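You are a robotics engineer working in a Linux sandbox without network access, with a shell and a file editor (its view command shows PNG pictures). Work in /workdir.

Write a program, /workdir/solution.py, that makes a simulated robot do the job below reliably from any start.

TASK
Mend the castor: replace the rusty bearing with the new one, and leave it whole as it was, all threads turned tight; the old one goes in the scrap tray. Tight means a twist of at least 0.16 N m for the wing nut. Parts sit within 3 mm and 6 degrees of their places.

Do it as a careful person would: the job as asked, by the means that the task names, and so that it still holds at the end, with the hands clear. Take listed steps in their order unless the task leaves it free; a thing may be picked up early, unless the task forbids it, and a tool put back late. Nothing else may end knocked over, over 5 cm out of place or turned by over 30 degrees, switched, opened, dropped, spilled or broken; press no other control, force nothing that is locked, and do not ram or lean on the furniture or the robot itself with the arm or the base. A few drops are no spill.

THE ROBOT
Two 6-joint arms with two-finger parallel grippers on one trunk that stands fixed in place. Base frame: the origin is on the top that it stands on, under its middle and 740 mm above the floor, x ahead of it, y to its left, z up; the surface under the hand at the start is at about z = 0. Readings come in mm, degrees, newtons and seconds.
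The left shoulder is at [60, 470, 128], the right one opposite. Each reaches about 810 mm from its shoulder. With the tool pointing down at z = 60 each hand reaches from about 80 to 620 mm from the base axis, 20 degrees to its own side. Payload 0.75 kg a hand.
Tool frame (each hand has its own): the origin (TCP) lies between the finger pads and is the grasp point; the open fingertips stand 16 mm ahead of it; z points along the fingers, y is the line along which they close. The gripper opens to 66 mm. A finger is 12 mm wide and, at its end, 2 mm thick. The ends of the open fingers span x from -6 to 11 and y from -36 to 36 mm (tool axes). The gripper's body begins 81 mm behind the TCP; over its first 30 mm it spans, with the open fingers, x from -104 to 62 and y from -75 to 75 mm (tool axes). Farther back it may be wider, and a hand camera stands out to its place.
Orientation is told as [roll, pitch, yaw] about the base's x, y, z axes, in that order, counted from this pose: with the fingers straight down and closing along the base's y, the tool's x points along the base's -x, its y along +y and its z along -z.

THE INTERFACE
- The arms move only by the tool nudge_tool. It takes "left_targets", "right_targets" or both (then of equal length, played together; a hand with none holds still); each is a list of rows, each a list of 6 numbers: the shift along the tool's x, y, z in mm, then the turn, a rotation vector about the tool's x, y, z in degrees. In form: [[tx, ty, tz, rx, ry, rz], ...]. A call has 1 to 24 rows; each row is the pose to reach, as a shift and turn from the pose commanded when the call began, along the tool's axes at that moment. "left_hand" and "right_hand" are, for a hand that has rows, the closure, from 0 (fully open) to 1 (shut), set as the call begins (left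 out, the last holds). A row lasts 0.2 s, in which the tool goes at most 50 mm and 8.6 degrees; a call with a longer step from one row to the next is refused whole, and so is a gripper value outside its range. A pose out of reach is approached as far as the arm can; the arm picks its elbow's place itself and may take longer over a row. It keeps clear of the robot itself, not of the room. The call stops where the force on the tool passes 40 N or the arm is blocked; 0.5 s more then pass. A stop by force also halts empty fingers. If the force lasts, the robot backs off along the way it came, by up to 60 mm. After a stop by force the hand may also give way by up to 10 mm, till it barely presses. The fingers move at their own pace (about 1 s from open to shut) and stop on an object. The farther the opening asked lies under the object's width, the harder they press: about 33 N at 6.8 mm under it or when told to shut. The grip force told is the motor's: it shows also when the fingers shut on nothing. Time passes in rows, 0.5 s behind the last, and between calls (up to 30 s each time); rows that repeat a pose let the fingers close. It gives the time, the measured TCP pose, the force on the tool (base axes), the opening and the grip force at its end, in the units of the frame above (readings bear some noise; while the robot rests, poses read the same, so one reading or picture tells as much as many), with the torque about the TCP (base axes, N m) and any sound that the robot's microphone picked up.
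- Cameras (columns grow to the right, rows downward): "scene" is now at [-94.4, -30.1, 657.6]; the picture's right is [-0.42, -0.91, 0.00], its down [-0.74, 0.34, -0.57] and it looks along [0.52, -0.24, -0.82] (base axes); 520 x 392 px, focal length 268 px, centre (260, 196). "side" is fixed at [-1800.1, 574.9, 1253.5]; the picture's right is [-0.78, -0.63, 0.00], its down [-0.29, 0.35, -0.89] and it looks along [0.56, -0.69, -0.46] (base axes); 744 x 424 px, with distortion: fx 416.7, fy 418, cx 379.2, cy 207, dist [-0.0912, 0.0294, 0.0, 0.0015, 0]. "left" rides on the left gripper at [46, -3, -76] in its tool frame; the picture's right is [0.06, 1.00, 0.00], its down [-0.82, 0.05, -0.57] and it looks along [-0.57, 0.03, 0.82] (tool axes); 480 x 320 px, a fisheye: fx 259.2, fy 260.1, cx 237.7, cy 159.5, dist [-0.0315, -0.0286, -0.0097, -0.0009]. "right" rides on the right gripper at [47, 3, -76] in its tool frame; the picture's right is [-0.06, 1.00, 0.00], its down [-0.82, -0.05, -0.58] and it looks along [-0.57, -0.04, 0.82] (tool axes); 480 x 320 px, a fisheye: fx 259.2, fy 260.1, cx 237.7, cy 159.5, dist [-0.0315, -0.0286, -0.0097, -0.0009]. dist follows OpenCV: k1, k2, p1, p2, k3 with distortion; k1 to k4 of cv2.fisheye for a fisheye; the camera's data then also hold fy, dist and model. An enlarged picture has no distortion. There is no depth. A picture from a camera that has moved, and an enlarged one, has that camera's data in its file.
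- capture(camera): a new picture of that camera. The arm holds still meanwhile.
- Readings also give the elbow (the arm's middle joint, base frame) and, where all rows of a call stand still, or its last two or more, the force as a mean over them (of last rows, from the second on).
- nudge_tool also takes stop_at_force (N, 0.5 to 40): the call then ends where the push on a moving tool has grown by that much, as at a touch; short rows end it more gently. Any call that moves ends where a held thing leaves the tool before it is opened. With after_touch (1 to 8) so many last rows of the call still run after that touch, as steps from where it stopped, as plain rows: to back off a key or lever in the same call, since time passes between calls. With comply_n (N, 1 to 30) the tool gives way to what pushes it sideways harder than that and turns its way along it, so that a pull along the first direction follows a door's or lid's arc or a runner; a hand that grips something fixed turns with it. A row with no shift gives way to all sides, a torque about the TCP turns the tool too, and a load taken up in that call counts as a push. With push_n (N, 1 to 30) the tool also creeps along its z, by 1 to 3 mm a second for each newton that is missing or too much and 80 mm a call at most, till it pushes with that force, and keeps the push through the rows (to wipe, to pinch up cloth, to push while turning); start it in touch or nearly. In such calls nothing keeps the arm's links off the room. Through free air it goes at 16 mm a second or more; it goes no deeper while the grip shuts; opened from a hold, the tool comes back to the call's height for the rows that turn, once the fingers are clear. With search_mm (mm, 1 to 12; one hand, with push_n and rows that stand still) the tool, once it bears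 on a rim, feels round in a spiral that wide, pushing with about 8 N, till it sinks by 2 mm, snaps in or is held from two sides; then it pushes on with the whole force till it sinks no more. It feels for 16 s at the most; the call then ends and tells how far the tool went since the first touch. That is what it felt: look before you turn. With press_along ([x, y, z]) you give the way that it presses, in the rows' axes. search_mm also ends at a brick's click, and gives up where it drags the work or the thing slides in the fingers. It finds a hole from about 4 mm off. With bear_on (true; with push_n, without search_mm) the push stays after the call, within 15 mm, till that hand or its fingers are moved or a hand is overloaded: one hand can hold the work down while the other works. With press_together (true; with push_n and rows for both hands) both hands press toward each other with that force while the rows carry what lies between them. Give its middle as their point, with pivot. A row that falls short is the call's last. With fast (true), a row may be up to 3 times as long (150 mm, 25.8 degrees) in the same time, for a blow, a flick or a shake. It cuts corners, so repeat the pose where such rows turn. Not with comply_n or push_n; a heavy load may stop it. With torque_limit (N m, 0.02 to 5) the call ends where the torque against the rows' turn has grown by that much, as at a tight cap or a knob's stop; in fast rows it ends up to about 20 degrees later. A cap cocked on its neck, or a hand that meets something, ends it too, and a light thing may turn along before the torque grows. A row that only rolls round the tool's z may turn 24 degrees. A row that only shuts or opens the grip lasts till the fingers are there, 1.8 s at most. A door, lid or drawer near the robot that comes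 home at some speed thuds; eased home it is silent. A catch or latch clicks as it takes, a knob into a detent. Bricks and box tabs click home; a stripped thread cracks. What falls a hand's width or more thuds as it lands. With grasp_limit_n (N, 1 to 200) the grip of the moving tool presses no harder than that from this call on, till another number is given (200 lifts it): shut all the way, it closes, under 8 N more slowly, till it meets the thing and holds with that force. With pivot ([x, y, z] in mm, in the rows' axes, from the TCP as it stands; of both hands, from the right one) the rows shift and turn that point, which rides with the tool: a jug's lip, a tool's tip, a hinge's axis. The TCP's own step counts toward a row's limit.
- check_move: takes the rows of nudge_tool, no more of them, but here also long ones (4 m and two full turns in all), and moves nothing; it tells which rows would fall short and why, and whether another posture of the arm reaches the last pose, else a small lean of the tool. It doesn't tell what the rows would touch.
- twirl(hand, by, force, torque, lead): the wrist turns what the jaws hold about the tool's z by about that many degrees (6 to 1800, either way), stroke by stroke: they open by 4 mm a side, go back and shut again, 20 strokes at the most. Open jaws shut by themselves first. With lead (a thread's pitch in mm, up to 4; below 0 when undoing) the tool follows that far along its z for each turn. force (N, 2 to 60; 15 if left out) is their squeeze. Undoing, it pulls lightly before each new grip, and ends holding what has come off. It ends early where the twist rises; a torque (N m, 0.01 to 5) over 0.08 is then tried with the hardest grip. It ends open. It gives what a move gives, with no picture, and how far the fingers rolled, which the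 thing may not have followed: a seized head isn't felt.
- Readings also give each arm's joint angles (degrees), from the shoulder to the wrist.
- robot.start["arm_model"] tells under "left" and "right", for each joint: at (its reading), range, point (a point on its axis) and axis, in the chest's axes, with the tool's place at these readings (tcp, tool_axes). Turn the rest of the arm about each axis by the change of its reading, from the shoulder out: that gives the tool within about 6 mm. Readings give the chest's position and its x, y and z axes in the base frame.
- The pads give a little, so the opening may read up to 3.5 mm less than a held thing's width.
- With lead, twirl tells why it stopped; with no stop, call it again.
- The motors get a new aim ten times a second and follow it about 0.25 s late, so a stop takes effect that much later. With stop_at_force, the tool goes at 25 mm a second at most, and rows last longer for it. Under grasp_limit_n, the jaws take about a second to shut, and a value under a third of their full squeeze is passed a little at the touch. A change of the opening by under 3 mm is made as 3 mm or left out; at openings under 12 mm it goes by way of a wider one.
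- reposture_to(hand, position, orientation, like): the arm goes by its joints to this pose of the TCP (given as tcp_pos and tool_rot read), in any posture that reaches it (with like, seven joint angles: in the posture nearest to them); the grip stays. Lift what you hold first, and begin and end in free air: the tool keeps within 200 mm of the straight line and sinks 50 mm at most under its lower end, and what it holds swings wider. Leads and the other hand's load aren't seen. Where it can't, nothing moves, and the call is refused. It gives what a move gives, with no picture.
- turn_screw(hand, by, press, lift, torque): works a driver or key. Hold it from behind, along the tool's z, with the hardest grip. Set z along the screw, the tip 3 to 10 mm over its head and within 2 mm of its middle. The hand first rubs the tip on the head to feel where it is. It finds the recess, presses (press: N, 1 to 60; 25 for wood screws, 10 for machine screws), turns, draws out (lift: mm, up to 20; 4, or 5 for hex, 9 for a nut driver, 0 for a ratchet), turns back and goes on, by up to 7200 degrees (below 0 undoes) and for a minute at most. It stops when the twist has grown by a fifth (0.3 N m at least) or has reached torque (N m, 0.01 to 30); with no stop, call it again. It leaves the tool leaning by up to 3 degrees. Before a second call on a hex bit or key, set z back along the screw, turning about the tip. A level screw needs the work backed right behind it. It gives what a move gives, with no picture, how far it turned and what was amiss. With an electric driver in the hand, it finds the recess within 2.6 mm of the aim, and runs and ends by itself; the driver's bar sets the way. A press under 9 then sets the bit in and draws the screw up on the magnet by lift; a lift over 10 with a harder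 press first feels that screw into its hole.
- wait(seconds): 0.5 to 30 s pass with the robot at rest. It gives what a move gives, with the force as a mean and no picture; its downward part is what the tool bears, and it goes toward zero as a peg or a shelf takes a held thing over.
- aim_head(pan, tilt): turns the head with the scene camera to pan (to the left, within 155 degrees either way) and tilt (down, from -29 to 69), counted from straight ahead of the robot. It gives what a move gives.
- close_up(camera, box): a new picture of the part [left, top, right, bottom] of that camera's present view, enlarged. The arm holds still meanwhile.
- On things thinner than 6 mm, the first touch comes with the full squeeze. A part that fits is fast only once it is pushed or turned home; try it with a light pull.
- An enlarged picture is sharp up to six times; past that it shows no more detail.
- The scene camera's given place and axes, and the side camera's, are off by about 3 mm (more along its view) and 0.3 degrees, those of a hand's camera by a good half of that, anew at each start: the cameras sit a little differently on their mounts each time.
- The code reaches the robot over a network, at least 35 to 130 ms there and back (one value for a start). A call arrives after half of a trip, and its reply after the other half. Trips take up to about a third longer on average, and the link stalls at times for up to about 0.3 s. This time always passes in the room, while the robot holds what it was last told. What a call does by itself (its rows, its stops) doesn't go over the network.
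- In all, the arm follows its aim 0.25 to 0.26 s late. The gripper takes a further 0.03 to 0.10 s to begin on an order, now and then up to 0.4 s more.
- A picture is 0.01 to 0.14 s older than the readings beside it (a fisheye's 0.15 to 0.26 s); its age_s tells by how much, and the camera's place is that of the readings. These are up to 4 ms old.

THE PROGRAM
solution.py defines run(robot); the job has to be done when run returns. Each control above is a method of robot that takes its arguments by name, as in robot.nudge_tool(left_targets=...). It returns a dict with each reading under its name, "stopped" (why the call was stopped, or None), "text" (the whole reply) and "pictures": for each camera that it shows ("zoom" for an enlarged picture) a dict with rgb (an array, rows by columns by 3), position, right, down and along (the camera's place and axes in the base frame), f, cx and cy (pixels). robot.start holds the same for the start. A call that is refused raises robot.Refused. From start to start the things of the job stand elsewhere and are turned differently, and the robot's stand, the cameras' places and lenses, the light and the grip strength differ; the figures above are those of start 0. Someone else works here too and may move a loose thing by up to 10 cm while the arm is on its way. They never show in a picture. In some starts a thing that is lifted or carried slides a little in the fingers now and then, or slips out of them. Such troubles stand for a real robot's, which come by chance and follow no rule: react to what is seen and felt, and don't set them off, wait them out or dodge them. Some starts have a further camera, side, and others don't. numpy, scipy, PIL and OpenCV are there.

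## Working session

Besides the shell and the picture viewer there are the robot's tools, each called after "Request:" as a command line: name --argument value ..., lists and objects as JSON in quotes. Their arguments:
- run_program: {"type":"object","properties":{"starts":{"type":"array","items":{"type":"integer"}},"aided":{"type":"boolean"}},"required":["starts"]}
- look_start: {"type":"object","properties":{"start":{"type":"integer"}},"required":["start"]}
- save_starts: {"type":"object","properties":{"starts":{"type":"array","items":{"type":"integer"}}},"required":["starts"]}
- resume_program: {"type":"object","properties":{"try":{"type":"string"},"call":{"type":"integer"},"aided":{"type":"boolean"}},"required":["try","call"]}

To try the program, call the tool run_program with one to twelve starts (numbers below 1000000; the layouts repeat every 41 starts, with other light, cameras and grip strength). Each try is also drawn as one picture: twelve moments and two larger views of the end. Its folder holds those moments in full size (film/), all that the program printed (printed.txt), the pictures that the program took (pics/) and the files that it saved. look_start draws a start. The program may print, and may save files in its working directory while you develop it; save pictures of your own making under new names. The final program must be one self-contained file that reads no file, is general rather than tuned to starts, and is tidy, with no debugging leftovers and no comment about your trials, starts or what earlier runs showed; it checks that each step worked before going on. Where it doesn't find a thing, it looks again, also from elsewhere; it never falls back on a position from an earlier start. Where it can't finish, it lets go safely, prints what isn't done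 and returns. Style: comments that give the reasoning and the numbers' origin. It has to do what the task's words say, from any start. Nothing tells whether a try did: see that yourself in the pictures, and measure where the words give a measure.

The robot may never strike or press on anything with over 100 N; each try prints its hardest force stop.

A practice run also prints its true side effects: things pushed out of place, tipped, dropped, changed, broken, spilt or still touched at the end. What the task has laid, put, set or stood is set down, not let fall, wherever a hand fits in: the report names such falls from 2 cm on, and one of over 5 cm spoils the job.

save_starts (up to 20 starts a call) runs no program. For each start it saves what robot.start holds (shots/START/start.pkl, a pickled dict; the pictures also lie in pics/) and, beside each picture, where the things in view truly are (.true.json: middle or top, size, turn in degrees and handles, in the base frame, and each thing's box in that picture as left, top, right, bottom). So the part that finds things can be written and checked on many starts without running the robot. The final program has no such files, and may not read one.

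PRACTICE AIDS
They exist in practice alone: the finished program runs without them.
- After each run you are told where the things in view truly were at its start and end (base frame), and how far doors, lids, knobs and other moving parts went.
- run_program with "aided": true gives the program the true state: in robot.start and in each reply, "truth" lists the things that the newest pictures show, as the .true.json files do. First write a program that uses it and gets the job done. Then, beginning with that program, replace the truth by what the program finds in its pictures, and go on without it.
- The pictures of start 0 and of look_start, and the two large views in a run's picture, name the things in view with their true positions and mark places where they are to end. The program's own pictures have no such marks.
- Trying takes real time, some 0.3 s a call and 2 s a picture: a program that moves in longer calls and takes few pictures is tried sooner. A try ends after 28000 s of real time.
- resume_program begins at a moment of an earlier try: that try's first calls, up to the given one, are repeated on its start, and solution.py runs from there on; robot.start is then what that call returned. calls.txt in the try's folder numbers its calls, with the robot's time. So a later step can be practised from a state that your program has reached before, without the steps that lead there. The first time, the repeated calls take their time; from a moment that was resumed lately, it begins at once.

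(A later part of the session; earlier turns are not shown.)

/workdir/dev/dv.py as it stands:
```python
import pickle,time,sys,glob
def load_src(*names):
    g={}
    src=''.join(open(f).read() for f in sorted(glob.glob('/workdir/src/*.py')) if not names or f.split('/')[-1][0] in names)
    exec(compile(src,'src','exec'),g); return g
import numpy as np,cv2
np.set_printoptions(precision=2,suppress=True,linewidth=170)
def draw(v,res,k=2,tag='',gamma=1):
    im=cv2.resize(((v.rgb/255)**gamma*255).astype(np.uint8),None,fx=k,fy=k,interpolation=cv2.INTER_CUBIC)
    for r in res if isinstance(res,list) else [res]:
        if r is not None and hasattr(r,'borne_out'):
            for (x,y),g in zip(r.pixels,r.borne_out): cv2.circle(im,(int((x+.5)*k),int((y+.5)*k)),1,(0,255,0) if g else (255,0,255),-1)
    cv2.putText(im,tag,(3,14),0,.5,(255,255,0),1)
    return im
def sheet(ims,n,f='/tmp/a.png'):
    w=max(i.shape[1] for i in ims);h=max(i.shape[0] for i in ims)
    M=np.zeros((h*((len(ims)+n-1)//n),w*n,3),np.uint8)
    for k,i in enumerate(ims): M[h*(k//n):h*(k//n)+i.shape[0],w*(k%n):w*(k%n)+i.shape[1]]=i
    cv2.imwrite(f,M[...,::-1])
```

```bash
cd /workdir; ls dev; cat dev/mk.sh; cat dev/n.sh; cat dev/off.py; cat dev/ed.py; cat dev/show.py; wc -l dev/*.py
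```

```text
arm.py
base.py
col.py
dv.py
e1.py
e10.py
e11.py
e12.py
e13.py
e14.py
e15.py
e2.py
e3.py
e4.py
e5.py
e6.py
e7.py
e8.py
e9.py
ed.py
ex.py
full.py
hooks.py
kin.py
mk.sh
mod.py
n.sh
off.py
refine.py
show.py
src_bak1
src_bak2
src_exp
tip.py
tip2.py
v1.py
v2.py
v3.py
v4.py
v5.py
v6.py
variant.txt
vis.py
x1.py
x2.py
x3.py
x_hunt.py
x_seek.py
#!/bin/sh
# mk.sh [RUN CALL] [extra.py]
cd /workdir; cat src/*.py dev/hooks.py dev/full.py > solution.py
if [ -n "$2" ]; then echo "RESUME=('$1',$2)" >> solution.py; [ -n "$3" ] && cat dev/$3 >> solution.py; else echo "RESUME=None" >> solution.py; [ -n "$1" ] && cat dev/$1 >> solution.py; fi
python -c "import runpy; runpy.run_path('solution.py')['run']" && python -m pyflakes solution.py 2>/dev/null | head -5
#!/bin/sh
# n.sh RUNDIR A B [exclude]
awk -F'[][]' -v a=$2 -v b=$3 '$2>=a && $2<=b' /workdir/runs/$1*/notes.txt | grep -vE "${4:-colour|shift}" | cut -c1-${5:-185}
import glob,types,pickle
exec(''.join(open(f).read() for f in sorted(glob.glob('/workdir/src/*.py')))+open('/workdir/dev/hooks.py').read()+open('/workdir/dev/full.py').read())
def load(run,n): return restore(types.SimpleNamespace(start={}),run,n)
def pics(run):
    L=pickle.load(open(glob.glob(f'/workdir/runs/{run}*/log.pkl')[0],'rb')); return L
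def view_of(r):
    R=r.get('R',r['R0']); v=View(dict(rgb=cv2.imdecode(r['rgb'],1),position=r.get('p',r['p0']),right=R[:,0],down=R[:,1],along=R[:,2],f=r['f'][0],fy=r['f'][1],cx=r['c'][0]+.5,cy=r['c'][1]+.5,dist=r['dist'],model='fisheye' if r['dist'] is not None else None),r['camera'],r['hue']); return v
import glob
def rep(old,new,count=1):
    hits=[f for f in sorted(glob.glob('/workdir/src/*.py')) if old in open(f).read()]
    assert len(hits)==1,(hits,old[:80])
    s=open(hits[0]).read(); assert count==0 or s.count(old)==count,(s.count(old),old[:80])
    open(hits[0],'w').write(s.replace(old,new))
def redef(name,new,indent='    '):
    """replace a whole method/function by name"""
    import re
    pat=re.compile(r'^(?:%s@\w+\n)?%sdef %s\(.*?(?=^%s(?:def |@|# -----|class )|^\S|\Z)'%(indent,indent,name,indent),re.S|re.M)
    hits=[(f,m) for f in sorted(glob.glob('/workdir/src/*.py')) for m in pat.finditer(open(f).read())]
    assert len(hits)==1,(name,[h[0] for h in hits])
    f,m=hits[0]; s=open(f).read(); tail=m.group(0)[len(m.group(0).rstrip('\n')):]
    open(f,'w').write(s[:m.start()]+(new.strip('\n')+tail if new else '')+s[m.end():])
from dv import *
import re,types
def load(run):
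    L=pickle.load(open(glob.glob(f'/workdir/runs/{run}*/log.pkl')[0],'rb'))
    for r in L: r['rgb']=cv2.imdecode(r['rgb'],1)
    return L
if __name__=='__main__':
    L=load(sys.argv[1]); pat=sys.argv[2]; n=int(sys.argv[3]) if len(sys.argv)>3 else 3; k=float(sys.argv[4]) if len(sys.argv)>4 else 1; fits=len(sys.argv)<6
    ims=[]
    for i,r in enumerate(L):
        if re.search(pat,f"{i}#{r['tag']}#{r['camera']}#{r['n']}"):
            F=[types.SimpleNamespace(**f) for f in r['fits'] if f['borne_out'] is not None] if fits else []
            ims.append(draw(types.SimpleNamespace(rgb=r['rgb']),F[-2:],k,f"{i} {r['tag']} c{r['n']} "+' '.join('%.2f'%f.quality for f in F),.75))
    sheet(ims,n)
   79 dev/arm.py
   47 dev/base.py
   22 dev/col.py
   19 dev/dv.py
   22 dev/e1.py
   16 dev/e10.py
   52 dev/e11.py
   69 dev/e12.py
   71 dev/e13.py
   96 dev/e14.py
   18 dev/e15.py
   19 dev/e2.py
   17 dev/e3.py
   13 dev/e4.py
   18 dev/e5.py
   16 dev/e6.py
   13 dev/e7.py
   27 dev/e8.py
   16 dev/e9.py
   14 dev/ed.py
   85 dev/ex.py
   41 dev/full.py
   54 dev/hooks.py
   21 dev/kin.py
   17 dev/mod.py
    7 dev/off.py
   69 dev/refine.py
   14 dev/show.py
   19 dev/tip.py
   29 dev/tip2.py
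   21 dev/v1.py
   20 dev/v2.py
   28 dev/v3.py
   35 dev/v4.py
   19 dev/v5.py
   14 dev/v6.py
  146 dev/vis.py
   20 dev/x1.py
   26 dev/x2.py
   29 dev/x3.py
   21 dev/x_hunt.py
   22 dev/x_seek.py
 1421 total
```

```bash
cd /workdir; ls runs | tail -15; grep -E "STEP|MISHAP" runs/062_start87/notes.txt | tail -40 | cut -c1-200
```

```text
060_start10
060_start11
060_start31
060_start4
061_start11
062_start109
062_start119
062_start122
062_start84
062_start85
062_start87
062_start88
062_start90
062_start91
062_start99
[500] == STEP thick washer lying -> on the castor t 856 cpu 40
[512] == STEP thick washer held -> on the castor t 874 cpu 41
[529] == STEP wing nut lying -> on the castor t 903 cpu 42
[543] == STEP wing nut held -> on the castor t 926 cpu 43
[545] !! MISHAP the wing nut has left the fingers swing<travel<go_over_stem<put_on
[546] == STEP wing nut lost -> on the castor t 934 cpu 43
[573] == STEP wing nut lying -> on the castor t 991 cpu 65
[573] !! MISHAP no hand can get at the wing nut pick_up<advance<persist<work
[573] == STEP wing nut lost -> on the castor t 991 cpu 65
[582] == STEP wing nut lying -> on the castor t 1005 cpu 70
[594] !! MISHAP stopped in row 1 (right hand): the held thing left the tool; the commanded pose is now the measured one take<pick_up<advance<persist
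[596] == STEP wing nut lying -> on the castor t 1034 cpu 75
[598] !! MISHAP the wing nut has moved spot_lying<pick_up<advance<persist
[598] == STEP wing nut lying -> on the castor t 1035 cpu 81
[609] !! MISHAP the fingers are 14 mm apart on the wing nut take<pick_up<advance<persist
[611] == STEP wing nut lying -> on the castor t 1064 cpu 82
[613] !! MISHAP the wing nut has moved spot_lying<pick_up<advance<persist
[613] == STEP wing nut lying -> on the castor t 1066 cpu 88
[613] !! MISHAP no hand can get at the wing nut pick_up<advance<persist<work
[613] == STEP wing nut lost -> on the castor t 1066 cpu 88
[638] == STEP wing nut lying -> on the castor t 1129 cpu 109
[638] !! MISHAP no hand can get at the wing nut pick_up<advance<persist<work
[638] == STEP wing nut lost -> on the castor t 1129 cpu 109
[654] == STEP wing nut lying -> on the castor t 1162 cpu 121
[654] !! MISHAP no hand can get at the wing nut pick_up<advance<persist<work
[654] == STEP wing nut lost -> on the castor t 1162 cpu 121
[667] == STEP wing nut lying -> on the castor t 1187 cpu 132
[667] !! MISHAP no hand can get at the wing nut pick_up<advance<persist<work
[667] == STEP wing nut lost -> on the castor t 1187 cpu 132
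[691] == STEP wing nut lying -> on the castor t 1249 cpu 154
[691] !! MISHAP no hand can get at the wing nut pick_up<advance<persist<work
[691] == STEP wing nut lost -> on the castor t 1249 cpu 155
[707] == STEP wing nut lying -> on the castor t 1281 cpu 167
[707] !! MISHAP no hand can get at the wing nut pick_up<advance<persist<work
[707] == STEP wing nut lost -> on the castor t 1281 cpu 167
[723] == STEP wing nut lying -> on the castor t 1316 cpu 180
[723] !! MISHAP no hand can get at the wing nut pick_up<advance<persist<work
[723] == STEP wing nut lost -> on the castor t 1316 cpu 180
[732] == STEP wing nut lying -> on the castor t 1333 cpu 185
[732] !! MISHAP no hand can get at the wing nut pick_up<advance<persist<work
```

```bash
cd /workdir; cat dev/hooks.py dev/full.py; dev/n.sh 062_start87 543 615 "colour|shift|fit " 210 | head -120
```

```text
import pickle,time,traceback,sys,glob,os
np.set_printoptions(precision=1,suppress=True,linewidth=170)
LOG=[]; TRUTH={}; NCALL=[0]; NOTES=[]
def note(*a): NOTES.append('[%d] '%NCALL[0]+' '.join(('%.2f'%x if isinstance(x,float) else str(x)) for x in a))
def callers(k=2,n=3):
    f=sys._getframe(k); o=[]
    while f and len(o)<n:
        if f.f_code.co_name[0] not in '<_' and f.f_code.co_name not in('look','picture','close_up','nudge','drive','play','find_pose','fit_on_stem'): o.append(f.f_code.co_name)
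        f=f.f_back
    return '<'.join(o)
_call=Link.__call__
def _c(s,control,**k):
    o=_call(s,control,**k); NCALL[0]+=1
    for t in o.get('truth',[]): TRUTH[t['name']]=t
    if o.get('stopped'): note('STOP',o['stopped'])
    for l in o.get('text','').split('\n'):
        if 'sound' in l.lower() or 'hear' in l.lower(): note('SOUND',l[:150])
    return o
Link.__call__=_c
_nudge=Arm.nudge
def _n(s,rows,gap=None,**k):
    try: return _nudge(s,rows,gap,**k)
    finally: note('   ',s.side[0],callers(2,2),len(rows),'tip',s.tip(),'F',s.reading('contact_force').round(0),'Tz',float(s.reading('ft_torque')[2]),'gap',s.gap(),'j7 %.0f'%s.reading('joint angles')[6],k.get('push_n',''))
Arm.nudge=_n
_pic=Link.picture
def _p(s,camera,box=None):
    v=_pic(s,camera,box)
    v.rec=dict(n=NCALL[0],camera=camera,rgb=cv2.imencode('.jpg',v.rgb,[1,96])[1],f=v.f,c=v.c,dist=v.dist,p0=v.p.copy(),R0=v.R.copy(),fits=[],tag=callers(2,2),hue=v.mat_hue,truth={k:dict(t) for k,t in TRUTH.items()},st={a:b for a,b in s.state.items() if a not in('arm_model','text','pictures','truth')})
    v.rec['i']=len(LOG); LOG.append(v.rec); return v
Link.picture=_p
_fit=Fit.__init__
FIRST=range(find_pose.__code__.co_firstlineno,find_pose.__code__.co_firstlineno+3)
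def _f(s,view,shape,p,R,play,turn,pivot=(0,0,0)):
    _fit(s,view,shape,p,R,play,turn,pivot)
    part=[q for q in [OLD,NEW]+KEPT if q.shape is shape]; name=part[0].name if part else type(shape.solids[0][0] if hasattr(shape,'solids') else shape).__name__
    t=TRUTH.get(name)
    if not(s.quality<.5 and (callers(2,1)=='identify' or sys._getframe(1).f_lineno not in FIRST)): note('  fit',view.rec['i'] if hasattr(view,'rec') else '',callers(2,2),name,'q',float(s.quality),'moved',s.moved,'p',s.p,'tilt %.1f'%tilt_of(s.R[:,2]),*(('yaw %.0f'%bearing_of(s.R[:,0]),) if name in('wing nut','Box') else ()),*(('TRUE',t['centre'],t['foot_top_z'][0],t['yaw'],t['tilt']) if t else ()))
    if hasattr(view,'rec'):
        view.rec.update(p=view.p.copy(),R=view.R.copy())
        view.rec['fits'].append(dict(name=name,p=s.p,R=s.R,p0=np.array(p,float),R0=R,vp=view.p.copy(),vR=view.R.copy(),quality=s.quality,moved=s.moved,pixels=getattr(s,'pixels',None),borne_out=getattr(s,'borne_out',None)))
Fit.__init__=_f
_cor=Arm.correct
def _k(s,view,fit,place,*a,**k): _cor(s,view,fit,place,*a,**k); note('  shift',s.side[0],s.shift,rotvec(s.skew))
Arm.correct=_k
_like=Scout.looks_like
def _l(view,part,fit):
    o=_like(view,part,fit); top=part.solids[0].outline[:,1].max(); P=fit.p+(circle(0.85*part.solids[0].outline[:,0].max(),36)+0.9*top*UP)@fit.R.T; P=P[view.shows(P)]
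    if len(P): c=np.median(view.colour(P),0); note('  colour',view.camera,part.name,o,*map(float,c),'share',float(hue_is(view.colour(P),part.hue).mean()))
    return o
Scout.looks_like=staticmethod(_l)
def tag(t): LOG[-1]['tag']=t
def save():
    pickle.dump(LOG,open('log.pkl','wb')); open('notes.txt','w').write('\n'.join(NOTES)+'\n')
import io
class Pk(pickle.Pickler):
    def persistent_id(s,o): return ('part',o.name) if isinstance(o,Part) else ('robot',) if o is ROBOT[0] else None
class Upk(pickle.Unpickler):
    def persistent_load(s,i): return ROBOT[0] if i[0]=='robot' else [p for p in [OLD,NEW]+KEPT if p.name==i[1]][0]
ROBOT=[None]; CK={}
def state_of(J):
    A=lambda a:{k:v for k,v in vars(a).items() if k not in('link','chain')}
    d=dict(arms=[A(a) for a in J.arms],room={k:v for k,v in vars(J.room).items() if not k.startswith('to_')},maps=MAPS[-2:],hues=J.link.mat_hues,state={k:v for k,v in J.link.state.items() if k not in('pictures',)},
           job={k:v for k,v in vars(J).items() if k not in('link','room','arms','fitter')},fitter=J.fitter and J.fitter.side,truth=TRUTH)
    b=io.BytesIO(); Pk(b).dump(d); return b.getvalue()
MAPS=[]
_dist=Chart.distances
def _d(s,mask): MAPS.append((s.low,s.cell,np.packbits(mask),mask.shape)); return _dist(s,mask)
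Chart.distances=_d
def restore(robot,run,n):
    d=Upk(io.BytesIO(pickle.load(open(glob.glob('/workdir/runs/%s*/ck.pkl'%run)[0],'rb'))[n])).load()
    import types
    st={**d['state'],**robot.start}; st['arm_model']=d['state']['arm_model']; J=Job(types.SimpleNamespace(start={**st,**{k:d['state'][k] for k in('chest position','chest axes')}})); J.link.robot=robot; J.link.mat_hues=d['hues']
    for a,x in zip(J.arms,d['arms']): vars(a).update(x)
    vars(J.room).update(d['room']); vars(J).update(d['job']); J.fitter=d['fitter'] and [a for a in J.arms if a.side==d['fitter']][0]; TRUTH.update(d['truth'])
    J.room.to_clutter,J.room.to_bulk=[Chart.distances(types.SimpleNamespace(low=l,cell=c),np.unpackbits(m)[:sh[0]*sh[1]].reshape(sh)>0) for l,c,m,sh in d['maps']]
    NCALL[0]=n; return J
_adv=Job.advance
def _a(J,part,goal):
    CK[NCALL[0]]=state_of(J); where='held' if J.holder(part) else 'stem' if part in J.room.stack else 'lying' if part in J.room.lying else 'lost'
    note('== STEP',part.name,where,'->',goal,'t %.0f'%J.link.state['clock'],'cpu %.0f'%time.process_time()); return _adv(J,part,goal)
Job.advance=_a
_mi=Mishap.__init__
def _m(s,*a): _mi(s,*a); note('!! MISHAP',*a,callers(2,4))
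Mishap.__init__=_m
def run(robot):
    ROBOT[0]=robot; t0=time.time(); J=None
    for t in robot.start.get('truth',[]): TRUTH[t['name']]=t
    try:
        J=restore(robot,*RESUME) if RESUME else Job(robot)
        main(J)
    except Exception: traceback.print_exc(file=sys.stdout,limit=-4)
    if J: print('left',[(p.name,g) for p,g in J.steps[:1]],'calls',NCALL[0],'pics',len(LOG),'real %.0f'%(time.time()-t0),'cpu %.0f'%time.process_time())
    save(); pickle.dump(CK,open('ck.pkl','wb'))
def main(J): J.carry_out()
[543]     r line<pick_up 6 tip [167.3 -37.2  60.1] F [ 0. -0. -6.] Tz 0.07 gap 20.60 j7 -6 
[543] == STEP wing nut held -> on the castor t 926 cpu 43
[544]     r swing<travel 12 tip [170.7 -37.8 269.3] F [-0.  0. -6.] Tz 0.07 gap 20.60 j7 -4 
[545] STOP stopped in row 8 (right hand): the held thing left the tool; the commanded pose is now the measured one
[545] SOUND heard: thud
[545] !! MISHAP the wing nut has left the fingers swing<travel<go_over_stem<put_on
[545]     r swing<travel 12 tip [274.3 -26.5 252.3] F [-1. -2. -1.] Tz -0.08 gap 0.00 j7 -1 
[546]     r open<withdraw 1 tip [274.1 -27.6 251.6] F [-4. -8. -5.] Tz -0.02 gap 65.50 j7 -1 
[546] == STEP wing nut lost -> on the castor t 934 cpu 43
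[547]     r swing<travel 21 tip [ 238.9 -377.2  305.1] F [ 4. -0.  6.] Tz 0.13 gap 65.50 j7 -7 
[555]     l swing<travel 4 tip [241.2 374.2 303.2] F [-5.  0. -6.] Tz 0.07 gap 66.10 j7 0 
[556]     l open<use 1 tip [241.3 374.1 303.3] F [-4. -0. -6.] Tz 0.09 gap 66.10 j7 0 
[558]     l swing<travel 21 tip [440.3 112.9 208.3] F [-13.  11.  -7.] Tz 0.13 gap 66.10 j7 -60 
[560]     l swing<travel 11 tip [387.4 208.4 209.4] F [10. -7.  4.] Tz 0.06 gap 66.10 j7 -68 
[563]     l swing<travel 15 tip [281.9  11.3 212.6] F [-5. 11. -5.] Tz -0.13 gap 66.10 j7 -0 
[566]     l swing<travel 16 tip [263.5 110.8 215.8] F [  5. -10.   3.] Tz 0.10 gap 66.10 j7 -67 
[569]     l swing<travel 22 tip [241.6 374.1 305.4] F [ 4. -3.  5.] Tz -0.12 gap 66.10 j7 -2 
[570]     l swing<travel 4 tip [239.6 378.8 303.5] F [ 1.  2. -1.] Tz -0.13 gap 66.10 j7 2 
[571]     r swing<travel 10 tip [ 256.6 -334.5  213.5] F [1. 1. 4.] Tz -0.06 gap 65.50 j7 -5 
[573] == STEP wing nut lying -> on the castor t 991 cpu 65
[573] !! MISHAP no hand can get at the wing nut pick_up<advance<persist<work
[573] == STEP wing nut lost -> on the castor t 991 cpu 65
[574]     r swing<travel 10 tip [ 237.  -377.2  302.6] F [-1.  1. -6.] Tz -0.08 gap 65.50 j7 -6 
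[582] == STEP wing nut lying -> on the castor t 1005 cpu 70
[583]     r swing<travel 14 tip [ 142.8 -143.1  279.3] F [-1. -8. -6.] Tz 0.08 gap 65.50 j7 -1 
[584]     r swing<travel 21 tip [166.1 -40.9  64. ] F [-0.  2.  4.] Tz -0.07 gap 65.50 j7 -79 
[586]     r line<reach 6 tip [168.9 -45.2  30.6] F [1. 2. 2.] Tz 0.06 gap 65.50 j7 -80 
[588]     r line<reach 2 tip [166.5 -46.8  28.2] F [ -4. -10.  -1.] Tz 0.07 gap 65.50 j7 -75 
[589]     r trim<reach 3 tip [169.  -45.4  30.1] F [-4. -8. -1.] Tz -0.07 gap 65.50 j7 -74 
[590]     r trim<reach 3 tip [169.8 -42.6  32.8] F [ -4. -11.   0.] Tz 0.00 gap 65.50 j7 -74 
[591]     r line<reach 5 tip [169.4 -39.6   4.3] F [2. 1. 7.] Tz -0.13 gap 65.20 j7 -76 
[592]     r trim<reach 3 tip [169.4 -39.8   4. ] F [2. 6. 9.] Tz -0.04 gap 65.80 j7 -76 
[593]     r trim<reach 3 tip [169.7 -40.    3.8] F [ 4. 12.  8.] Tz -0.03 gap 66.10 j7 -76 
[594] STOP stopped in row 1 (right hand): the held thing left the tool; the commanded pose is now the measured one
[594] !! MISHAP stopped in row 1 (right hand): the held thing left the tool; the commanded pose is now the measured one take<pick_up<advance<persist
[594]     r take<pick_up 1 tip [170.7 -40.3   3.6] F [1. 3. 0.] Tz -0.02 gap 22.00 j7 -76 
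[595]     r open<withdraw 1 tip [170.  -40.9   4.2] F [ 0. -2.  1.] Tz -0.02 gap 65.80 j7 -76 
[596]     r line<withdraw 6 tip [169.9 -42.8  56.2] F [-0. -0. -6.] Tz 0.07 gap 65.80 j7 -74 
[596] == STEP wing nut lying -> on the castor t 1034 cpu 75
[597]     r swing<travel 5 tip [168.7 -41.7  63.7] F [ 3. 11. -1.] Tz -0.10 gap 65.80 j7 -74 
[598] !! MISHAP the wing nut has moved spot_lying<pick_up<advance<persist
[598] == STEP wing nut lying -> on the castor t 1035 cpu 81
[599]     r swing<travel 21 tip [193.7 -40.8  62.1] F [ -3. -18.  -1.] Tz 0.09 gap 65.80 j7 -16 
[601]     r line<reach 6 tip [193.6 -38.9  32. ] F [ -2. -14.   1.] Tz 0.06 gap 65.80 j7 -15 
[603]     r trim<reach 3 tip [192.8 -38.3  32.1] F [ 0. -1.  2.] Tz 0.12 gap 65.80 j7 -15 
[604]     r trim<reach 3 tip [192.7 -40.3  33.2] F [-1. -3.  2.] Tz 0.01 gap 65.80 j7 -15 
[605]     r trim<reach 3 tip [192.6 -40.4  31.5] F [ 0. -5.  2.] Tz 0.07 gap 65.80 j7 -15 
[606]     r line<reach 5 tip [193.  -40.8   9.2] F [ -3. -12.   9.] Tz -0.02 gap 65.50 j7 -15 
[607]     r trim<reach 3 tip [193.1 -40.9   8.7] F [ 0.  9. 18.] Tz -0.09 gap 65.20 j7 -15 
[608]     r trim<reach 3 tip [193.1 -40.8   8.7] F [-0.  0. 21.] Tz -0.11 gap 65.20 j7 -15 
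[609]     r take<pick_up 1 tip [206.2 -39.    8.4] F [ 3.  5. 19.] Tz -0.02 gap 14.20 j7 -15 
[609] !! MISHAP the fingers are 14 mm apart on the wing nut take<pick_up<advance<persist
[610]     r open<withdraw 1 tip [181.6 -41.4   9.6] F [-6. -7. 24.] Tz -0.31 gap 64.10 j7 -14 
[611]     r line<withdraw 6 tip [192.6 -41.5  41.2] F [ 2.  2. -4.] Tz -0.06 gap 66.10 j7 -16 
[611] == STEP wing nut lying -> on the castor t 1064 cpu 82
[612]     r swing<travel 6 tip [194.7 -41.9  61.6] F [ 0. -0. -6.] Tz -0.08 gap 66.10 j7 -17 
[613] !! MISHAP the wing nut has moved spot_lying<pick_up<advance<persist
[613] == STEP wing nut lying -> on the castor t 1066 cpu 88
[613] !! MISHAP no hand can get at the wing nut pick_up<advance<persist<work
[613] == STEP wing nut lost -> on the castor t 1066 cpu 88
[614]     r swing<travel 15 tip [ 165.  -126.9  292.7] F [2. 8. 6.] Tz 0.06 gap 66.10 j7 -2 
[615]     r swing<travel 17 tip [ 236.9 -381.   306.1] F [3. 3. 6.] Tz -0.13 gap 66.10 j7 -8 
```

```bash
cd /workdir; dev/n.sh 062_start87 546 640 "colour|shift|^\[[0-9]*\]     [lr] " 230 | grep -E "wing nut|STEP" | awk '!/fit/ || $0~/q 0\.[6-9]|q 0\.5[5-9]/' | head -70
```

```text
[546] == STEP wing nut lost -> on the castor t 934 cpu 43
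[550]   fit 101 identify<search_view wing nut q 0.60 moved [ 2.4 -0.6 -0.7 -0.5 -0.7 -6. ] p [185.6 -57.8  11.3] tilt 91.0 yaw -126 TRUE [174.0, -55.0, 11.0] -9.00 -122.00 90
[550]   fit 101 identify<search_view wing nut q 0.63 moved [ 0.2 -0.  -0.3 -0.1 -0.2  0.4] p [185.8 -57.8  11. ] tilt 91.2 yaw -126 TRUE [174.0, -55.0, 11.0] -9.00 -122.00 90
[550]   fit 101 identify<search_view wing nut q 0.68 moved [ 2.9 -0.7 -1.4  1.8 -1.3 26.9] p [186.5 -57.5  10. ] tilt 90.4 yaw -123 TRUE [174.0, -55.0, 11.0] -9.00 -122.00 90
[550]   fit 101 identify<search_view wing nut q 0.70 moved [ 2.9 -0.7 -1.3  1.3 -1.5 -3. ] p [186.5 -57.4  10.2] tilt 90.4 yaw -123 TRUE [174.0, -55.0, 11.0] -9.00 -122.00 90
[550]   fit 101 identify<search_view wing nut q 0.72 moved [ 0.2 -0.  -0.6  0.2 -0.2  0. ] p [186.8 -57.4   9.6] tilt 90.5 yaw -123 TRUE [174.0, -55.0, 11.0] -9.00 -122.00 90
[550]   fit 101 identify<search_view wing nut q 0.58 moved [ 0.1  0.   0.   2.2 -2.3 -0.2] p [185.6 -58.2  13.2] tilt 97.5 yaw -127 TRUE [174.0, -55.0, 11.0] -9.00 -122.00 90
[573] == STEP wing nut lying -> on the castor t 991 cpu 65
[573] !! MISHAP no hand can get at the wing nut pick_up<advance<persist<work
[573] == STEP wing nut lost -> on the castor t 991 cpu 65
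[577]   fit 115 identify<search_view wing nut q 0.62 moved [ 0.1 -0.6 -1.  -0.2 -0.1 -5.6] p [185.8 -57.8  10.7] tilt 90.3 yaw -126 TRUE [174.0, -55.0, 11.0] -9.00 -122.00 90
[577]   fit 115 identify<search_view wing nut q 0.64 moved [ 0.1 -0.  -0.4 -0.1 -0.1 -0. ] p [185.9 -57.8  10.4] tilt 90.4 yaw -126 TRUE [174.0, -55.0, 11.0] -9.00 -122.00 90
[577]   fit 115 identify<search_view wing nut q 0.74 moved [ 0.6 -0.7 -1.9  2.2 -1.7 26.8] p [186.7 -57.5   9.7] tilt 90.8 yaw -123 TRUE [174.0, -55.0, 11.0] -9.00 -122.00 90
[577]   fit 115 identify<search_view wing nut q 0.76 moved [ 0.6 -0.7 -1.7  2.2 -2.2 -2.8] p [186.7 -57.4   9.8] tilt 90.8 yaw -123 TRUE [174.0, -55.0, 11.0] -9.00 -122.00 90
[577]   fit 115 identify<search_view wing nut q 0.76 moved [ 0.3 -0.  -0.6  0.5 -0.6  0.2] p [187.  -57.4   9.2] tilt 91.0 yaw -122 TRUE [174.0, -55.0, 11.0] -9.00 -122.00 90
[577]   fit 115 identify<search_view wing nut q 0.55 moved [-0.1 -1.  -0.1  2.8 -9.9 -6.8] p [185.5 -58.3  12.6] tilt 96.8 yaw -128 TRUE [174.0, -55.0, 11.0] -9.00 -122.00 90
[577]   fit 115 identify<search_view wing nut q 0.61 moved [ 0.1  0.1  0.   2.5 -2.6  0.5] p [185.6 -58.2  12.8] tilt 97.2 yaw -127 TRUE [174.0, -55.0, 11.0] -9.00 -122.00 90
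[582] == STEP wing nut lying -> on the castor t 1005 cpu 70
[585]   fit 119 spot_lying<pick_up wing nut q 0.60 moved [-5.  -0.7 -0.7 -0.1  0.3 -5.2] p [180.5 -58.7  10.7] tilt 90.6 yaw -128 TRUE [174.0, -55.0, 11.0] -9.00 -122.00 90
[585]   fit 119 spot_lying<pick_up wing nut q 0.63 moved [-5.  -0.6 -0.9 -0.8  0.  -5.2] p [180.4 -58.6  10.7] tilt 91.2 yaw -127 TRUE [174.0, -55.0, 11.0] -9.00 -122.00 90
[585]   fit 119 spot_lying<pick_up wing nut q 0.63 moved [-0.   0.  -0.1 -0.1  0.  -0. ] p [180.4 -58.6  10.6] tilt 91.3 yaw -127 TRUE [174.0, -55.0, 11.0] -9.00 -122.00 90
[585]   fit 119 spot_lying<pick_up wing nut q 0.58 moved [-5.3 -0.7 -2.3 -0.9  0.9 -6.1] p [180.  -58.9   9.2] tilt 90.7 yaw -129 TRUE [174.0, -55.0, 11.0] -9.00 -122.00 90
[585]   fit 119 spot_lying<pick_up wing nut q 0.60 moved [ 0.   0.   0.1 -0.2  0.1  0.2] p [180.1 -58.8   9.3] tilt 90.8 yaw -128 TRUE [174.0, -55.0, 11.0] -9.00 -122.00 90
[585]   fit 119 identify<spot_lying wing nut q 0.65 moved [-5.6 -3.4  0.5 -0.7 -1.  23. ] p [181.4 -58.1  12.2] tilt 91.7 yaw -126 TRUE [174.0, -55.0, 11.0] -9.00 -122.00 90
[585]   fit 119 identify<spot_lying wing nut q 0.64 moved [-5.8 -3.3  0.1 -0.4 -1.1 -6.7] p [181.3 -58.   11.7] tilt 91.2 yaw -126 TRUE [174.0, -55.0, 11.0] -9.00 -122.00 90
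[585]   fit 119 identify<spot_lying wing nut q 0.63 moved [ -5.7  -3.2   0.1  -1.6  -1.3 -36.2] p [181.4 -57.9  11.6] tilt 90.5 yaw -126 TRUE [174.0, -55.0, 11.0] -9.00 -122.00 90
[585]   fit 119 identify<spot_lying wing nut q 0.64 moved [ 0.  -0.   0.  -0.  -0.   0.1] p [181.4 -58.1  12.3] tilt 91.7 yaw -126 TRUE [174.0, -55.0, 11.0] -9.00 -122.00 90
[587]   fit 120 pick_up<advance wing nut q 0.60 moved [ 0.7  0.4 -1.   0.2 -0.2 -0.4] p [186.7 -56.8  10.5] tilt 91.8 yaw -127 TRUE [174.0, -55.0, 11.0] -9.00 -122.00 90
[587]   fit 120 pick_up<advance wing nut q 0.59 moved [ 0.5  0.5 -1.7 -0.1 -0.3 -0.6] p [186.5 -56.8   9.9] tilt 92.0 yaw -127 TRUE [174.0, -55.0, 11.0] -9.00 -122.00 90
[587]   fit 120 pick_up<advance wing nut q 0.60 moved [-0.   0.  -0.1 -0.1 -0.  -0. ] p [186.4 -56.8   9.8] tilt 92.1 yaw -127 TRUE [174.0, -55.0, 11.0] -9.00 -122.00 90
[587]   fit 120 pick_up<advance wing nut q 0.60 moved [ 0.4  0.5 -1.9 -0.3 -0.3 -0.7] p [186.4 -56.7   9.7] tilt 92.1 yaw -127 TRUE [174.0, -55.0, 11.0] -9.00 -122.00 90
[587]   fit 120 pick_up<advance wing nut q 0.60 moved [-0.   0.  -0.1 -0.   0.  -0. ] p [186.4 -56.7   9.7] tilt 92.2 yaw -127 TRUE [174.0, -55.0, 11.0] -9.00 -122.00 90
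[596] == STEP wing nut lying -> on the castor t 1034 cpu 75
[598]   fit 121 identify<spot_lying wing nut q 0.61 moved [-1.2  1.5  1.6  6.8 -4.6 29.8] p [192.8 -57.9  11.4] tilt 82.7 yaw 178 TRUE [191.0, -49.0, 11.0] -9.00 -174.00 90
[598]   fit 121 identify<spot_lying wing nut q 0.62 moved [-1.   1.4 -0.5  1.6 -1.6  1.2] p [193.2 -58.1  10.5] tilt 88.3 yaw -179 TRUE [191.0, -49.0, 11.0] -9.00 -174.00 90
[598]   fit 121 identify<spot_lying wing nut q 0.62 moved [-0.   0.  -0.   0.  -0.1 -0. ] p [193.2 -58.1  10.4] tilt 88.3 yaw -179 TRUE [191.0, -49.0, 11.0] -9.00 -174.00 90
[598] !! MISHAP the wing nut has moved spot_lying<pick_up<advance<persist
[598] == STEP wing nut lying -> on the castor t 1035 cpu 81
[600]   fit 122 spot_lying<pick_up wing nut q 0.78 moved [ 1.   0.7 -4.6 -1.9 -0.1  0.9] p [194.5 -57.4   7.2] tilt 90.2 yaw -178 TRUE [191.0, -49.0, 11.0] -9.00 -174.00 90
[602]   fit 123 pick_up<advance wing nut q 0.77 moved [-0.6 -0.  -0.3 -0.5 -0.  -1.2] p [192.4 -58.2  11.2] tilt 88.8 yaw -179 TRUE [191.0, -49.0, 11.0] -9.00 -174.00 90
[609] !! MISHAP the fingers are 14 mm apart on the wing nut take<pick_up<advance<persist
[611] == STEP wing nut lying -> on the castor t 1064 cpu 82
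[613]   fit 124 identify<spot_lying wing nut q 0.71 moved [-3.3 -4.   0.2  0.  -1.  23. ] p [211.8 -59.2  11.8] tilt 89.3 yaw 143 TRUE [217.0, -51.0, 11.0] -9.00 146.00 90
[613]   fit 124 identify<spot_lying wing nut q 0.68 moved [-3.3 -4.1  0.1 -0.  -0.8 -6.9] p [211.8 -59.3  11.8] tilt 89.6 yaw 143 TRUE [217.0, -51.0, 11.0] -9.00 146.00 90
[613]   fit 124 identify<spot_lying wing nut q 0.68 moved [-0.  -0.  -0.1 -0.1 -0.3  0.1] p [211.8 -59.3  11.7] tilt 89.2 yaw 143 TRUE [217.0, -51.0, 11.0] -9.00 146.00 90
[613]   fit 124 identify<spot_lying wing nut q 0.83 moved [-3.8 -3.8  2.8 -2.5  0.6 21.5] p [211.1 -58.9  14.4] tilt 91.4 yaw 142 TRUE [217.0, -51.0, 11.0] -9.00 146.00 90
[613]   fit 124 identify<spot_lying wing nut q 0.81 moved [-3.8 -3.8  2.7 -1.8 -0.4 -8.4] p [211.1 -58.9  14.3] tilt 91.4 yaw 142 TRUE [217.0, -51.0, 11.0] -9.00 146.00 90
[613]   fit 124 identify<spot_lying wing nut q 0.83 moved [-0.1  0.1  0.4 -0.6 -0.3 -0.1] p [211.  -58.8  14.9] tilt 91.7 yaw 142 TRUE [217.0, -51.0, 11.0] -9.00 146.00 90
[613]   fit 124 identify<spot_lying wing nut q 0.56 moved [-4.3 -4.2 -0.8 -3.7 -2.  18.7] p [210.1 -58.9  10.8] tilt 90.8 yaw 138 TRUE [217.0, -51.0, 11.0] -9.00 146.00 90
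[613]   fit 124 identify<spot_lying wing nut q 0.57 moved [-3.3 -4.2  0.4 -2.9 -5.6 -8. ] p [211.6 -59.3  11.7] tilt 89.8 yaw 142 TRUE [217.0, -51.0, 11.0] -9.00 146.00 90
[613]   fit 124 identify<spot_lying wing nut q 0.60 moved [ 0.   0.1 -0.  -1.7 -3.   0.7] p [211.8 -59.3  11.6] tilt 89.4 yaw 143 TRUE [217.0, -51.0, 11.0] -9.00 146.00 90
[613] !! MISHAP the wing nut has moved spot_lying<pick_up<advance<persist
[613] == STEP wing nut lying -> on the castor t 1066 cpu 88
[613] !! MISHAP no hand can get at the wing nut pick_up<advance<persist<work
[613] == STEP wing nut lost -> on the castor t 1066 cpu 88
[618]   fit 126 identify<search_view wing nut q 0.65 moved [-5.1  0.4 -1.2 -0.8 -1.9 27.6] p [212.3 -57.5   9.9] tilt 88.8 yaw 147 TRUE [217.0, -51.0, 11.0] -9.00 146.00 90
[618]   fit 126 identify<search_view wing nut q 0.67 moved [-5.3  0.3 -1.2  1.3 -2.9 -1.8] p [212.2 -57.6   9.6] tilt 87.4 yaw 147 TRUE [217.0, -51.0, 11.0] -9.00 146.00 90
[618]   fit 126 identify<search_view wing nut q 0.66 moved [ 0.2  0.  -0.1 -1.  -0.7 -0.1] p [212.4 -57.5   9.6] tilt 87.9 yaw 147 TRUE [217.0, -51.0, 11.0] -9.00 146.00 90
[638] == STEP wing nut lying -> on the castor t 1129 cpu 109
[638] !! MISHAP no hand can get at the wing nut pick_up<advance<persist<work
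[638] == STEP wing nut lost -> on the castor t 1129 cpu 109
```

```bash
cd /workdir/dev; python show.py 062_start87 '#(58[2-9]|59[0-9]|60[0-9]|61[0-3]|57[2-3])$' 4 0.8
```

```text
(no output)
```

View /tmp/a.png

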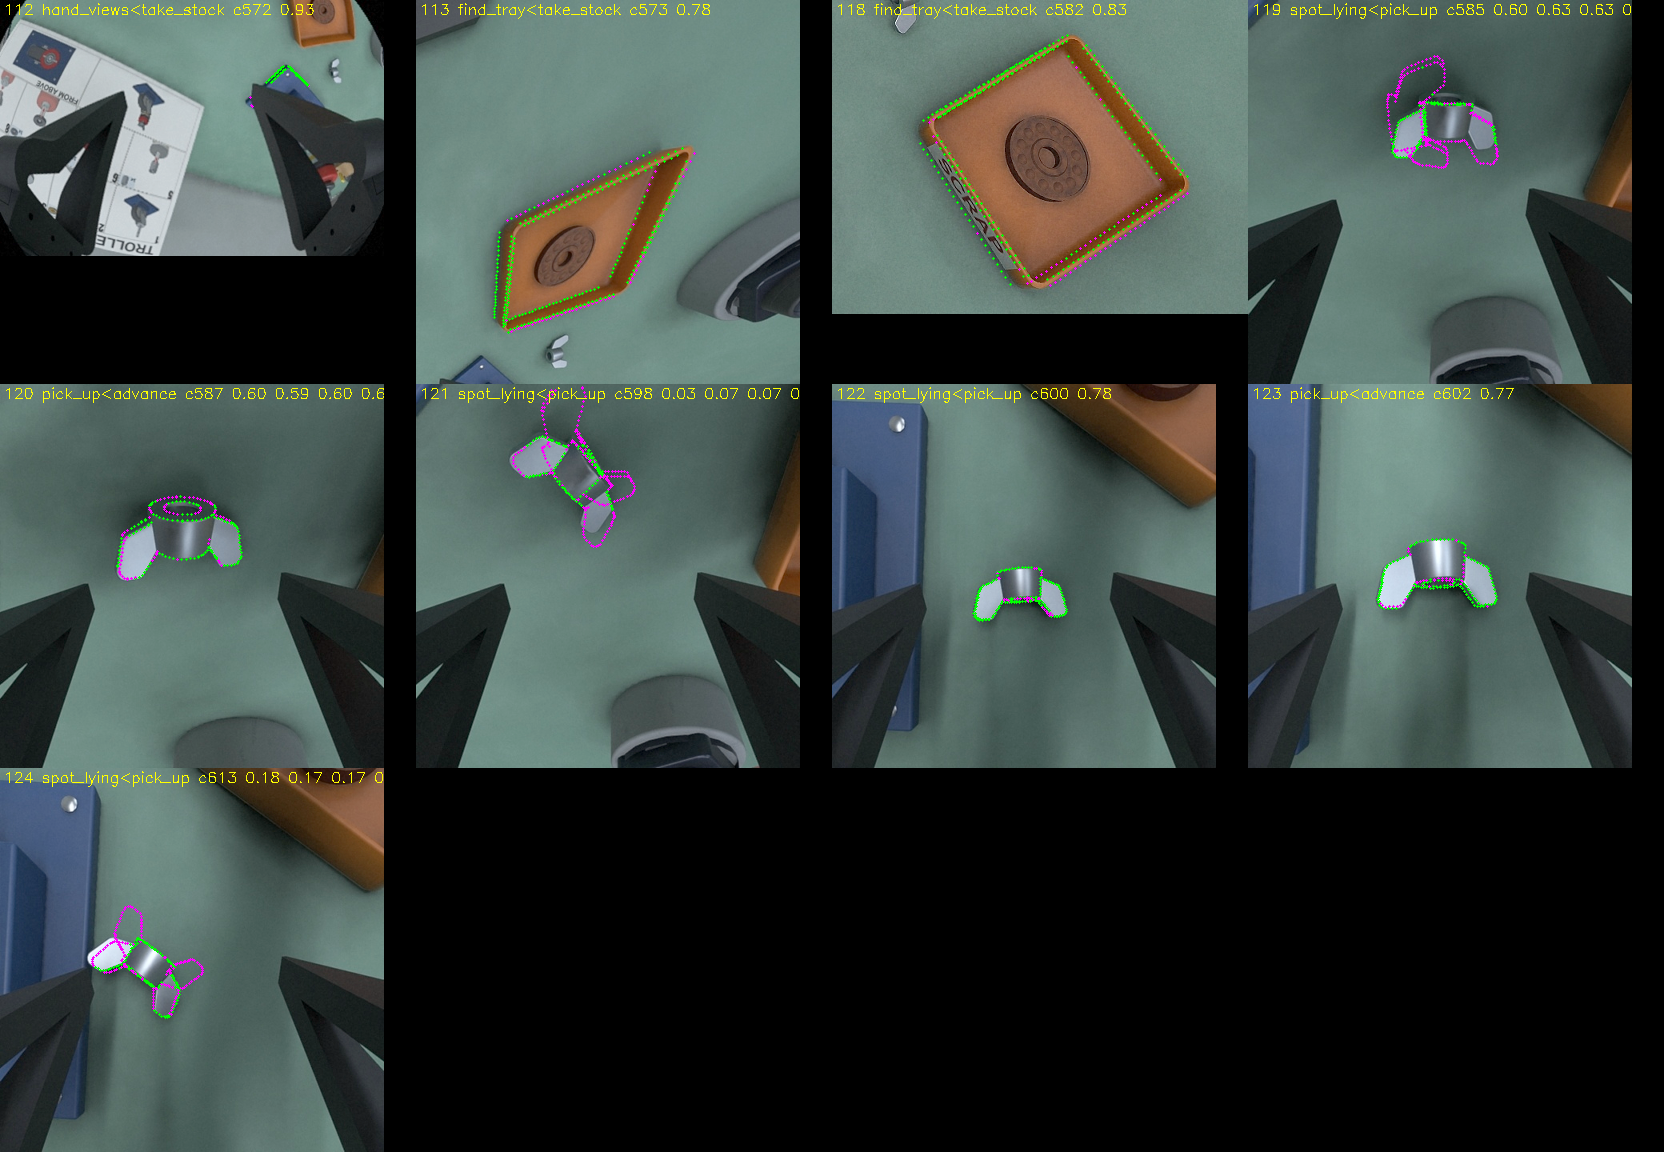

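```bash
cd /workdir; grep -E "STEP|MISHAP" runs/062_start91/notes.txt | grep -A6 "dust cover held -> on" | head -12 | cut -c1-150;  grep -E "STEP|MISHAP" runs/062_start122/notes.txt | grep -A6 "new bearing held -> on" | head -12| cut -c1-150
```

```text
[434] == STEP dust cover held -> on the castor t 718 cpu 31
[469] !! MISHAP the dust cover isn't on the stem gauge<let_go<put_on<advance
[471] == STEP dust cover lost -> on the castor t 790 cpu 36
[472] !! MISHAP the castor doesn't look as it should sight<gauge<find_again<advance
[472] !! MISHAP the dust cover isn't on the stem gauge<find_again<advance<persist
[473] == STEP dust cover lost -> on the castor t 799 cpu 40
[514] !! MISHAP the castor doesn't look as it should sight<gauge<find_again<advance
[309] == STEP new bearing held -> on the castor t 489 cpu 24
[336] !! MISHAP the new bearing isn't on the stem gauge<let_go<put_on<advance
[338] == STEP new bearing lost -> on the castor t 544 cpu 28
[339] !! MISHAP the castor doesn't look as it should sight<gauge<find_again<advance
[339] !! MISHAP the new bearing isn't on the stem gauge<find_again<advance<persist
[340] == STEP new bearing lost -> on the castor t 553 cpu 32
[365] !! MISHAP the castor doesn't look as it should sight<gauge<find_again<advance
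```

```bash
cd /workdir; dev/n.sh 062_start91 434 456 "colour|shift" 200; echo; dev/n.sh 062_start122 309 324 "colour|shift" 200
```

```text
[434]     l line<pick_up 6 tip [362.6 298.6  62.6] F [ 1. -1. -6.] Tz -0.04 gap 56.40 j7 -3 
[434] == STEP dust cover held -> on the castor t 718 cpu 31
[435]     l swing<travel 7 tip [364.5 299.8 134. ] F [ 0. -1. -6.] Tz -0.03 gap 56.40 j7 -2 
[436]     l swing<travel 16 tip [401.9  69.4 246.3] F [-10.  12.  -8.] Tz -0.03 gap 56.40 j7 0 
[437]   fit 79 check_load<sight dust cover q 0.92 moved [-0.5 -0.6  0.2  0.3  0.1  0. ] p [401.4  69.4 243.4] tilt 0.8 TRUE [400.0, 71.0, 248.0] 242.00 -89.00 0
[437]   fit 79 sight<put_on Turned q 0.84 moved [ 0.8 -0.7 -0.   0.4  0.  -0. ] p [401.3  70.4  -0. ] tilt 0.4
[438]     l line<reach 5 tip [402.3  67.2 216.4] F [ 10. -13.   5.] Tz 0.08 gap 56.40 j7 -0 
[439]     l trim<reach 4 tip [402.7  71.3 222.8] F [-2.  1. -5.] Tz 0.07 gap 56.40 j7 -0 
[440]     l trim<reach 4 tip [401.2  69.8 222.8] F [ 5. -7.  2.] Tz 0.09 gap 56.40 j7 -1 
[441]     l trim<reach 4 tip [400.8  70.2 220.1] F [ 11. -12.   5.] Tz 0.10 gap 56.40 j7 -1 
[442]   fit 80 check_load<sight dust cover q 0.92 moved [-0.  -0.1  0.2  0.  -0.   0. ] p [400.2  70.  217.5] tilt 0.7 TRUE [400.0, 70.0, 222.0] 216.00 -90.00 1
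[442]   fit 80 sight<poise Turned q 0.77 moved [ 0.4 -0.7 -0.   0.3  0.2 -0. ] p [400.4  70.   -0. ] tilt 0.4
[443]     l trim<reach 4 tip [401.4  68.8 222.8] F [ 6. -7.  2.] Tz 0.07 gap 56.40 j7 -1 
[444]     l trim<reach 4 tip [399.5  71.1 219.8] F [ 4. -5.  1.] Tz 0.10 gap 56.40 j7 -1 
[445]     l trim<reach 4 tip [401.7  70.  224.3] F [-4.  6. -7.] Tz -0.06 gap 56.40 j7 -1 
[446]     l trim<reach 4 tip [402.7  67.9 223.7] F [ 6. -8.  5.] Tz 0.11 gap 56.40 j7 -1 
[447]   fit 81 check_load<sight dust cover q 0.92 moved [-0.1  0.5 -0.1 -0.  -0.   0. ] p [402.1  68.2 220.9] tilt 0.9 TRUE [402.0, 67.0, 226.0] 219.00 -90.00 1
[447]   fit 81 sight<poise Turned q 0.78 moved [ 0.   0.3 -0.   0.1  0.1 -0. ] p [400.3  70.4  -0. ] tilt 0.1
[448]     l trim<reach 4 tip [402.   70.8 217.9] F [ 7. -7.  3.] Tz -0.03 gap 56.40 j7 -0 
[449]     l trim<reach 4 tip [400.4  71.7 218.2] F [-2.  3. -5.] Tz 0.01 gap 56.40 j7 -0 
[450]     l trim<reach 4 tip [401.3  67.3 223.8] F [ 4. -5.  2.] Tz 0.01 gap 56.40 j7 -1 
[451]     l trim<reach 4 tip [400.1  69.3 221.3] F [  8. -10.   4.] Tz -0.06 gap 56.40 j7 -1 
[452]   fit 82 check_load<sight dust cover q 0.92 moved [ 0.3 -0.1  0.   0.1 -0.1  0. ] p [399.8  69.5 218.5] tilt 0.4 TRUE [400.0, 69.0, 223.0] 217.00 -90.00 0
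[452]   fit 82 sight<poise Turned q 0.82 moved [ 0.2 -0.2 -0.   0.1  0.1 -0. ] p [400.7  69.9  -0. ] tilt 0.1
[453]     l trim<reach 4 tip [400.4  69.8 221.4] F [ 5. -5.  1.] Tz -0.12 gap 56.40 j7 -1 
[454]     l trim<reach 4 tip [400.8  70.2 221.5] F [ 1. -2.  0.] Tz -0.06 gap 56.40 j7 -1 
[455]     l trim<reach 4 tip [400.9  70.3 221.6] F [ 1. -0. -2.] Tz -0.13 gap 56.40 j7 -0 
[456]     l trim<reach 4 tip [401.8  68.3 222.1] F [ 6. -6.  3.] Tz 0.05 gap 56.40 j7 -0 

[309]     l line<pick_up 6 tip [  52.3 -112.1   51.4] F [ 1. -2. -6.] Tz -0.03 gap 50.70 j7 -96 
[309] == STEP new bearing held -> on the castor t 489 cpu 24
[310]     l swing<travel 22 tip [233.3  38.7 237.4] F [  4. -10.   2.] Tz -0.11 gap 50.70 j7 -22 
[311]     l swing<travel 9 tip [257.5 105.7 261.7] F [ 4. -8.  4.] Tz -0.07 gap 50.70 j7 -1 
[312]     l swing<travel 10 tip [302.5  27.4 245.9] F [-4.  8. -6.] Tz 0.06 gap 50.70 j7 -1 
[313]     l trim<reach 4 tip [300.9  19.2 246.7] F [-4.  9. -6.] Tz 0.07 gap 50.70 j7 -1 
[314]   fit 59 check_load<sight new bearing q 0.94 moved [-1.  -0.3 -0.5  0.3 -0.5  0. ] p [300.8  19.6 242.8] tilt 0.7 TRUE [297.0, 17.0, 246.0] 241.00 -98.00 1
[314]   fit 59 sight<put_on Turned q 0.80 moved [ 2.5  2.   0.   1.   0.3 -0. ] p [302.8  25.4   0. ] tilt 1.0
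[315]     l line<reach 5 tip [300.6  17.2 225.9] F [-0. -0.  3.] Tz 0.06 gap 50.70 j7 -2 
[316]     l trim<reach 4 tip [302.1  21.2 221.1] F [ 0. -1.  3.] Tz 0.02 gap 50.70 j7 -3 
[317]     l trim<reach 4 tip [301.3  21.9 219.8] F [-6.  8. -4.] Tz 0.09 gap 50.70 j7 -3 
[318]     l trim<reach 4 tip [300.4  20.3 221. ] F [-5.  7. -4.] Tz 0.06 gap 50.70 j7 -3 
[319]   fit 60 check_load<sight new bearing q 0.93 moved [-0.5 -0.3 -0.1 -0.4  0.1  0. ] p [299.8  20.5 216.9] tilt 0.9 TRUE [299.0, 19.0, 220.0] 215.00 -99.00 1
[319]   fit 60 sight<poise Turned q 0.74 moved [ 0.1  0.2 -0.  -0.1 -0.1 -0. ] p [301.3  20.8  -0. ] tilt 0.1
[320]     l trim<reach 4 tip [301.4  20.  221.2] F [-3.  3. -1.] Tz 0.06 gap 50.70 j7 -3 
[321]     l trim<reach 4 tip [301.3  21.  223.5] F [-4.  7. -4.] Tz 0.06 gap 50.70 j7 -3 
[322]     l trim<reach 4 tip [302.3  20.5 223.7] F [-0.  2. -1.] Tz -0.08 gap 50.70 j7 -3 
[323]     l trim<reach 4 tip [302.   20.4 223.4] F [ 0. -1.  3.] Tz 0.09 gap 50.70 j7 -3 
[324]   fit 61 check_load<sight new bearing q 0.94 moved [ 0.4  0.2  0.4  0.  -0.1 -0. ] p [301.9  20.8 219.7] tilt 0.8 TRUE [301.0, 19.0, 223.0] 218.00 -99.00 1
[324]   fit 61 sight<poise Turned q 0.70 moved [ 0.1 -0.1  0.  -0.1 -0.1  0. ] p [301.5  20.5   0. ] tilt 0.2
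```

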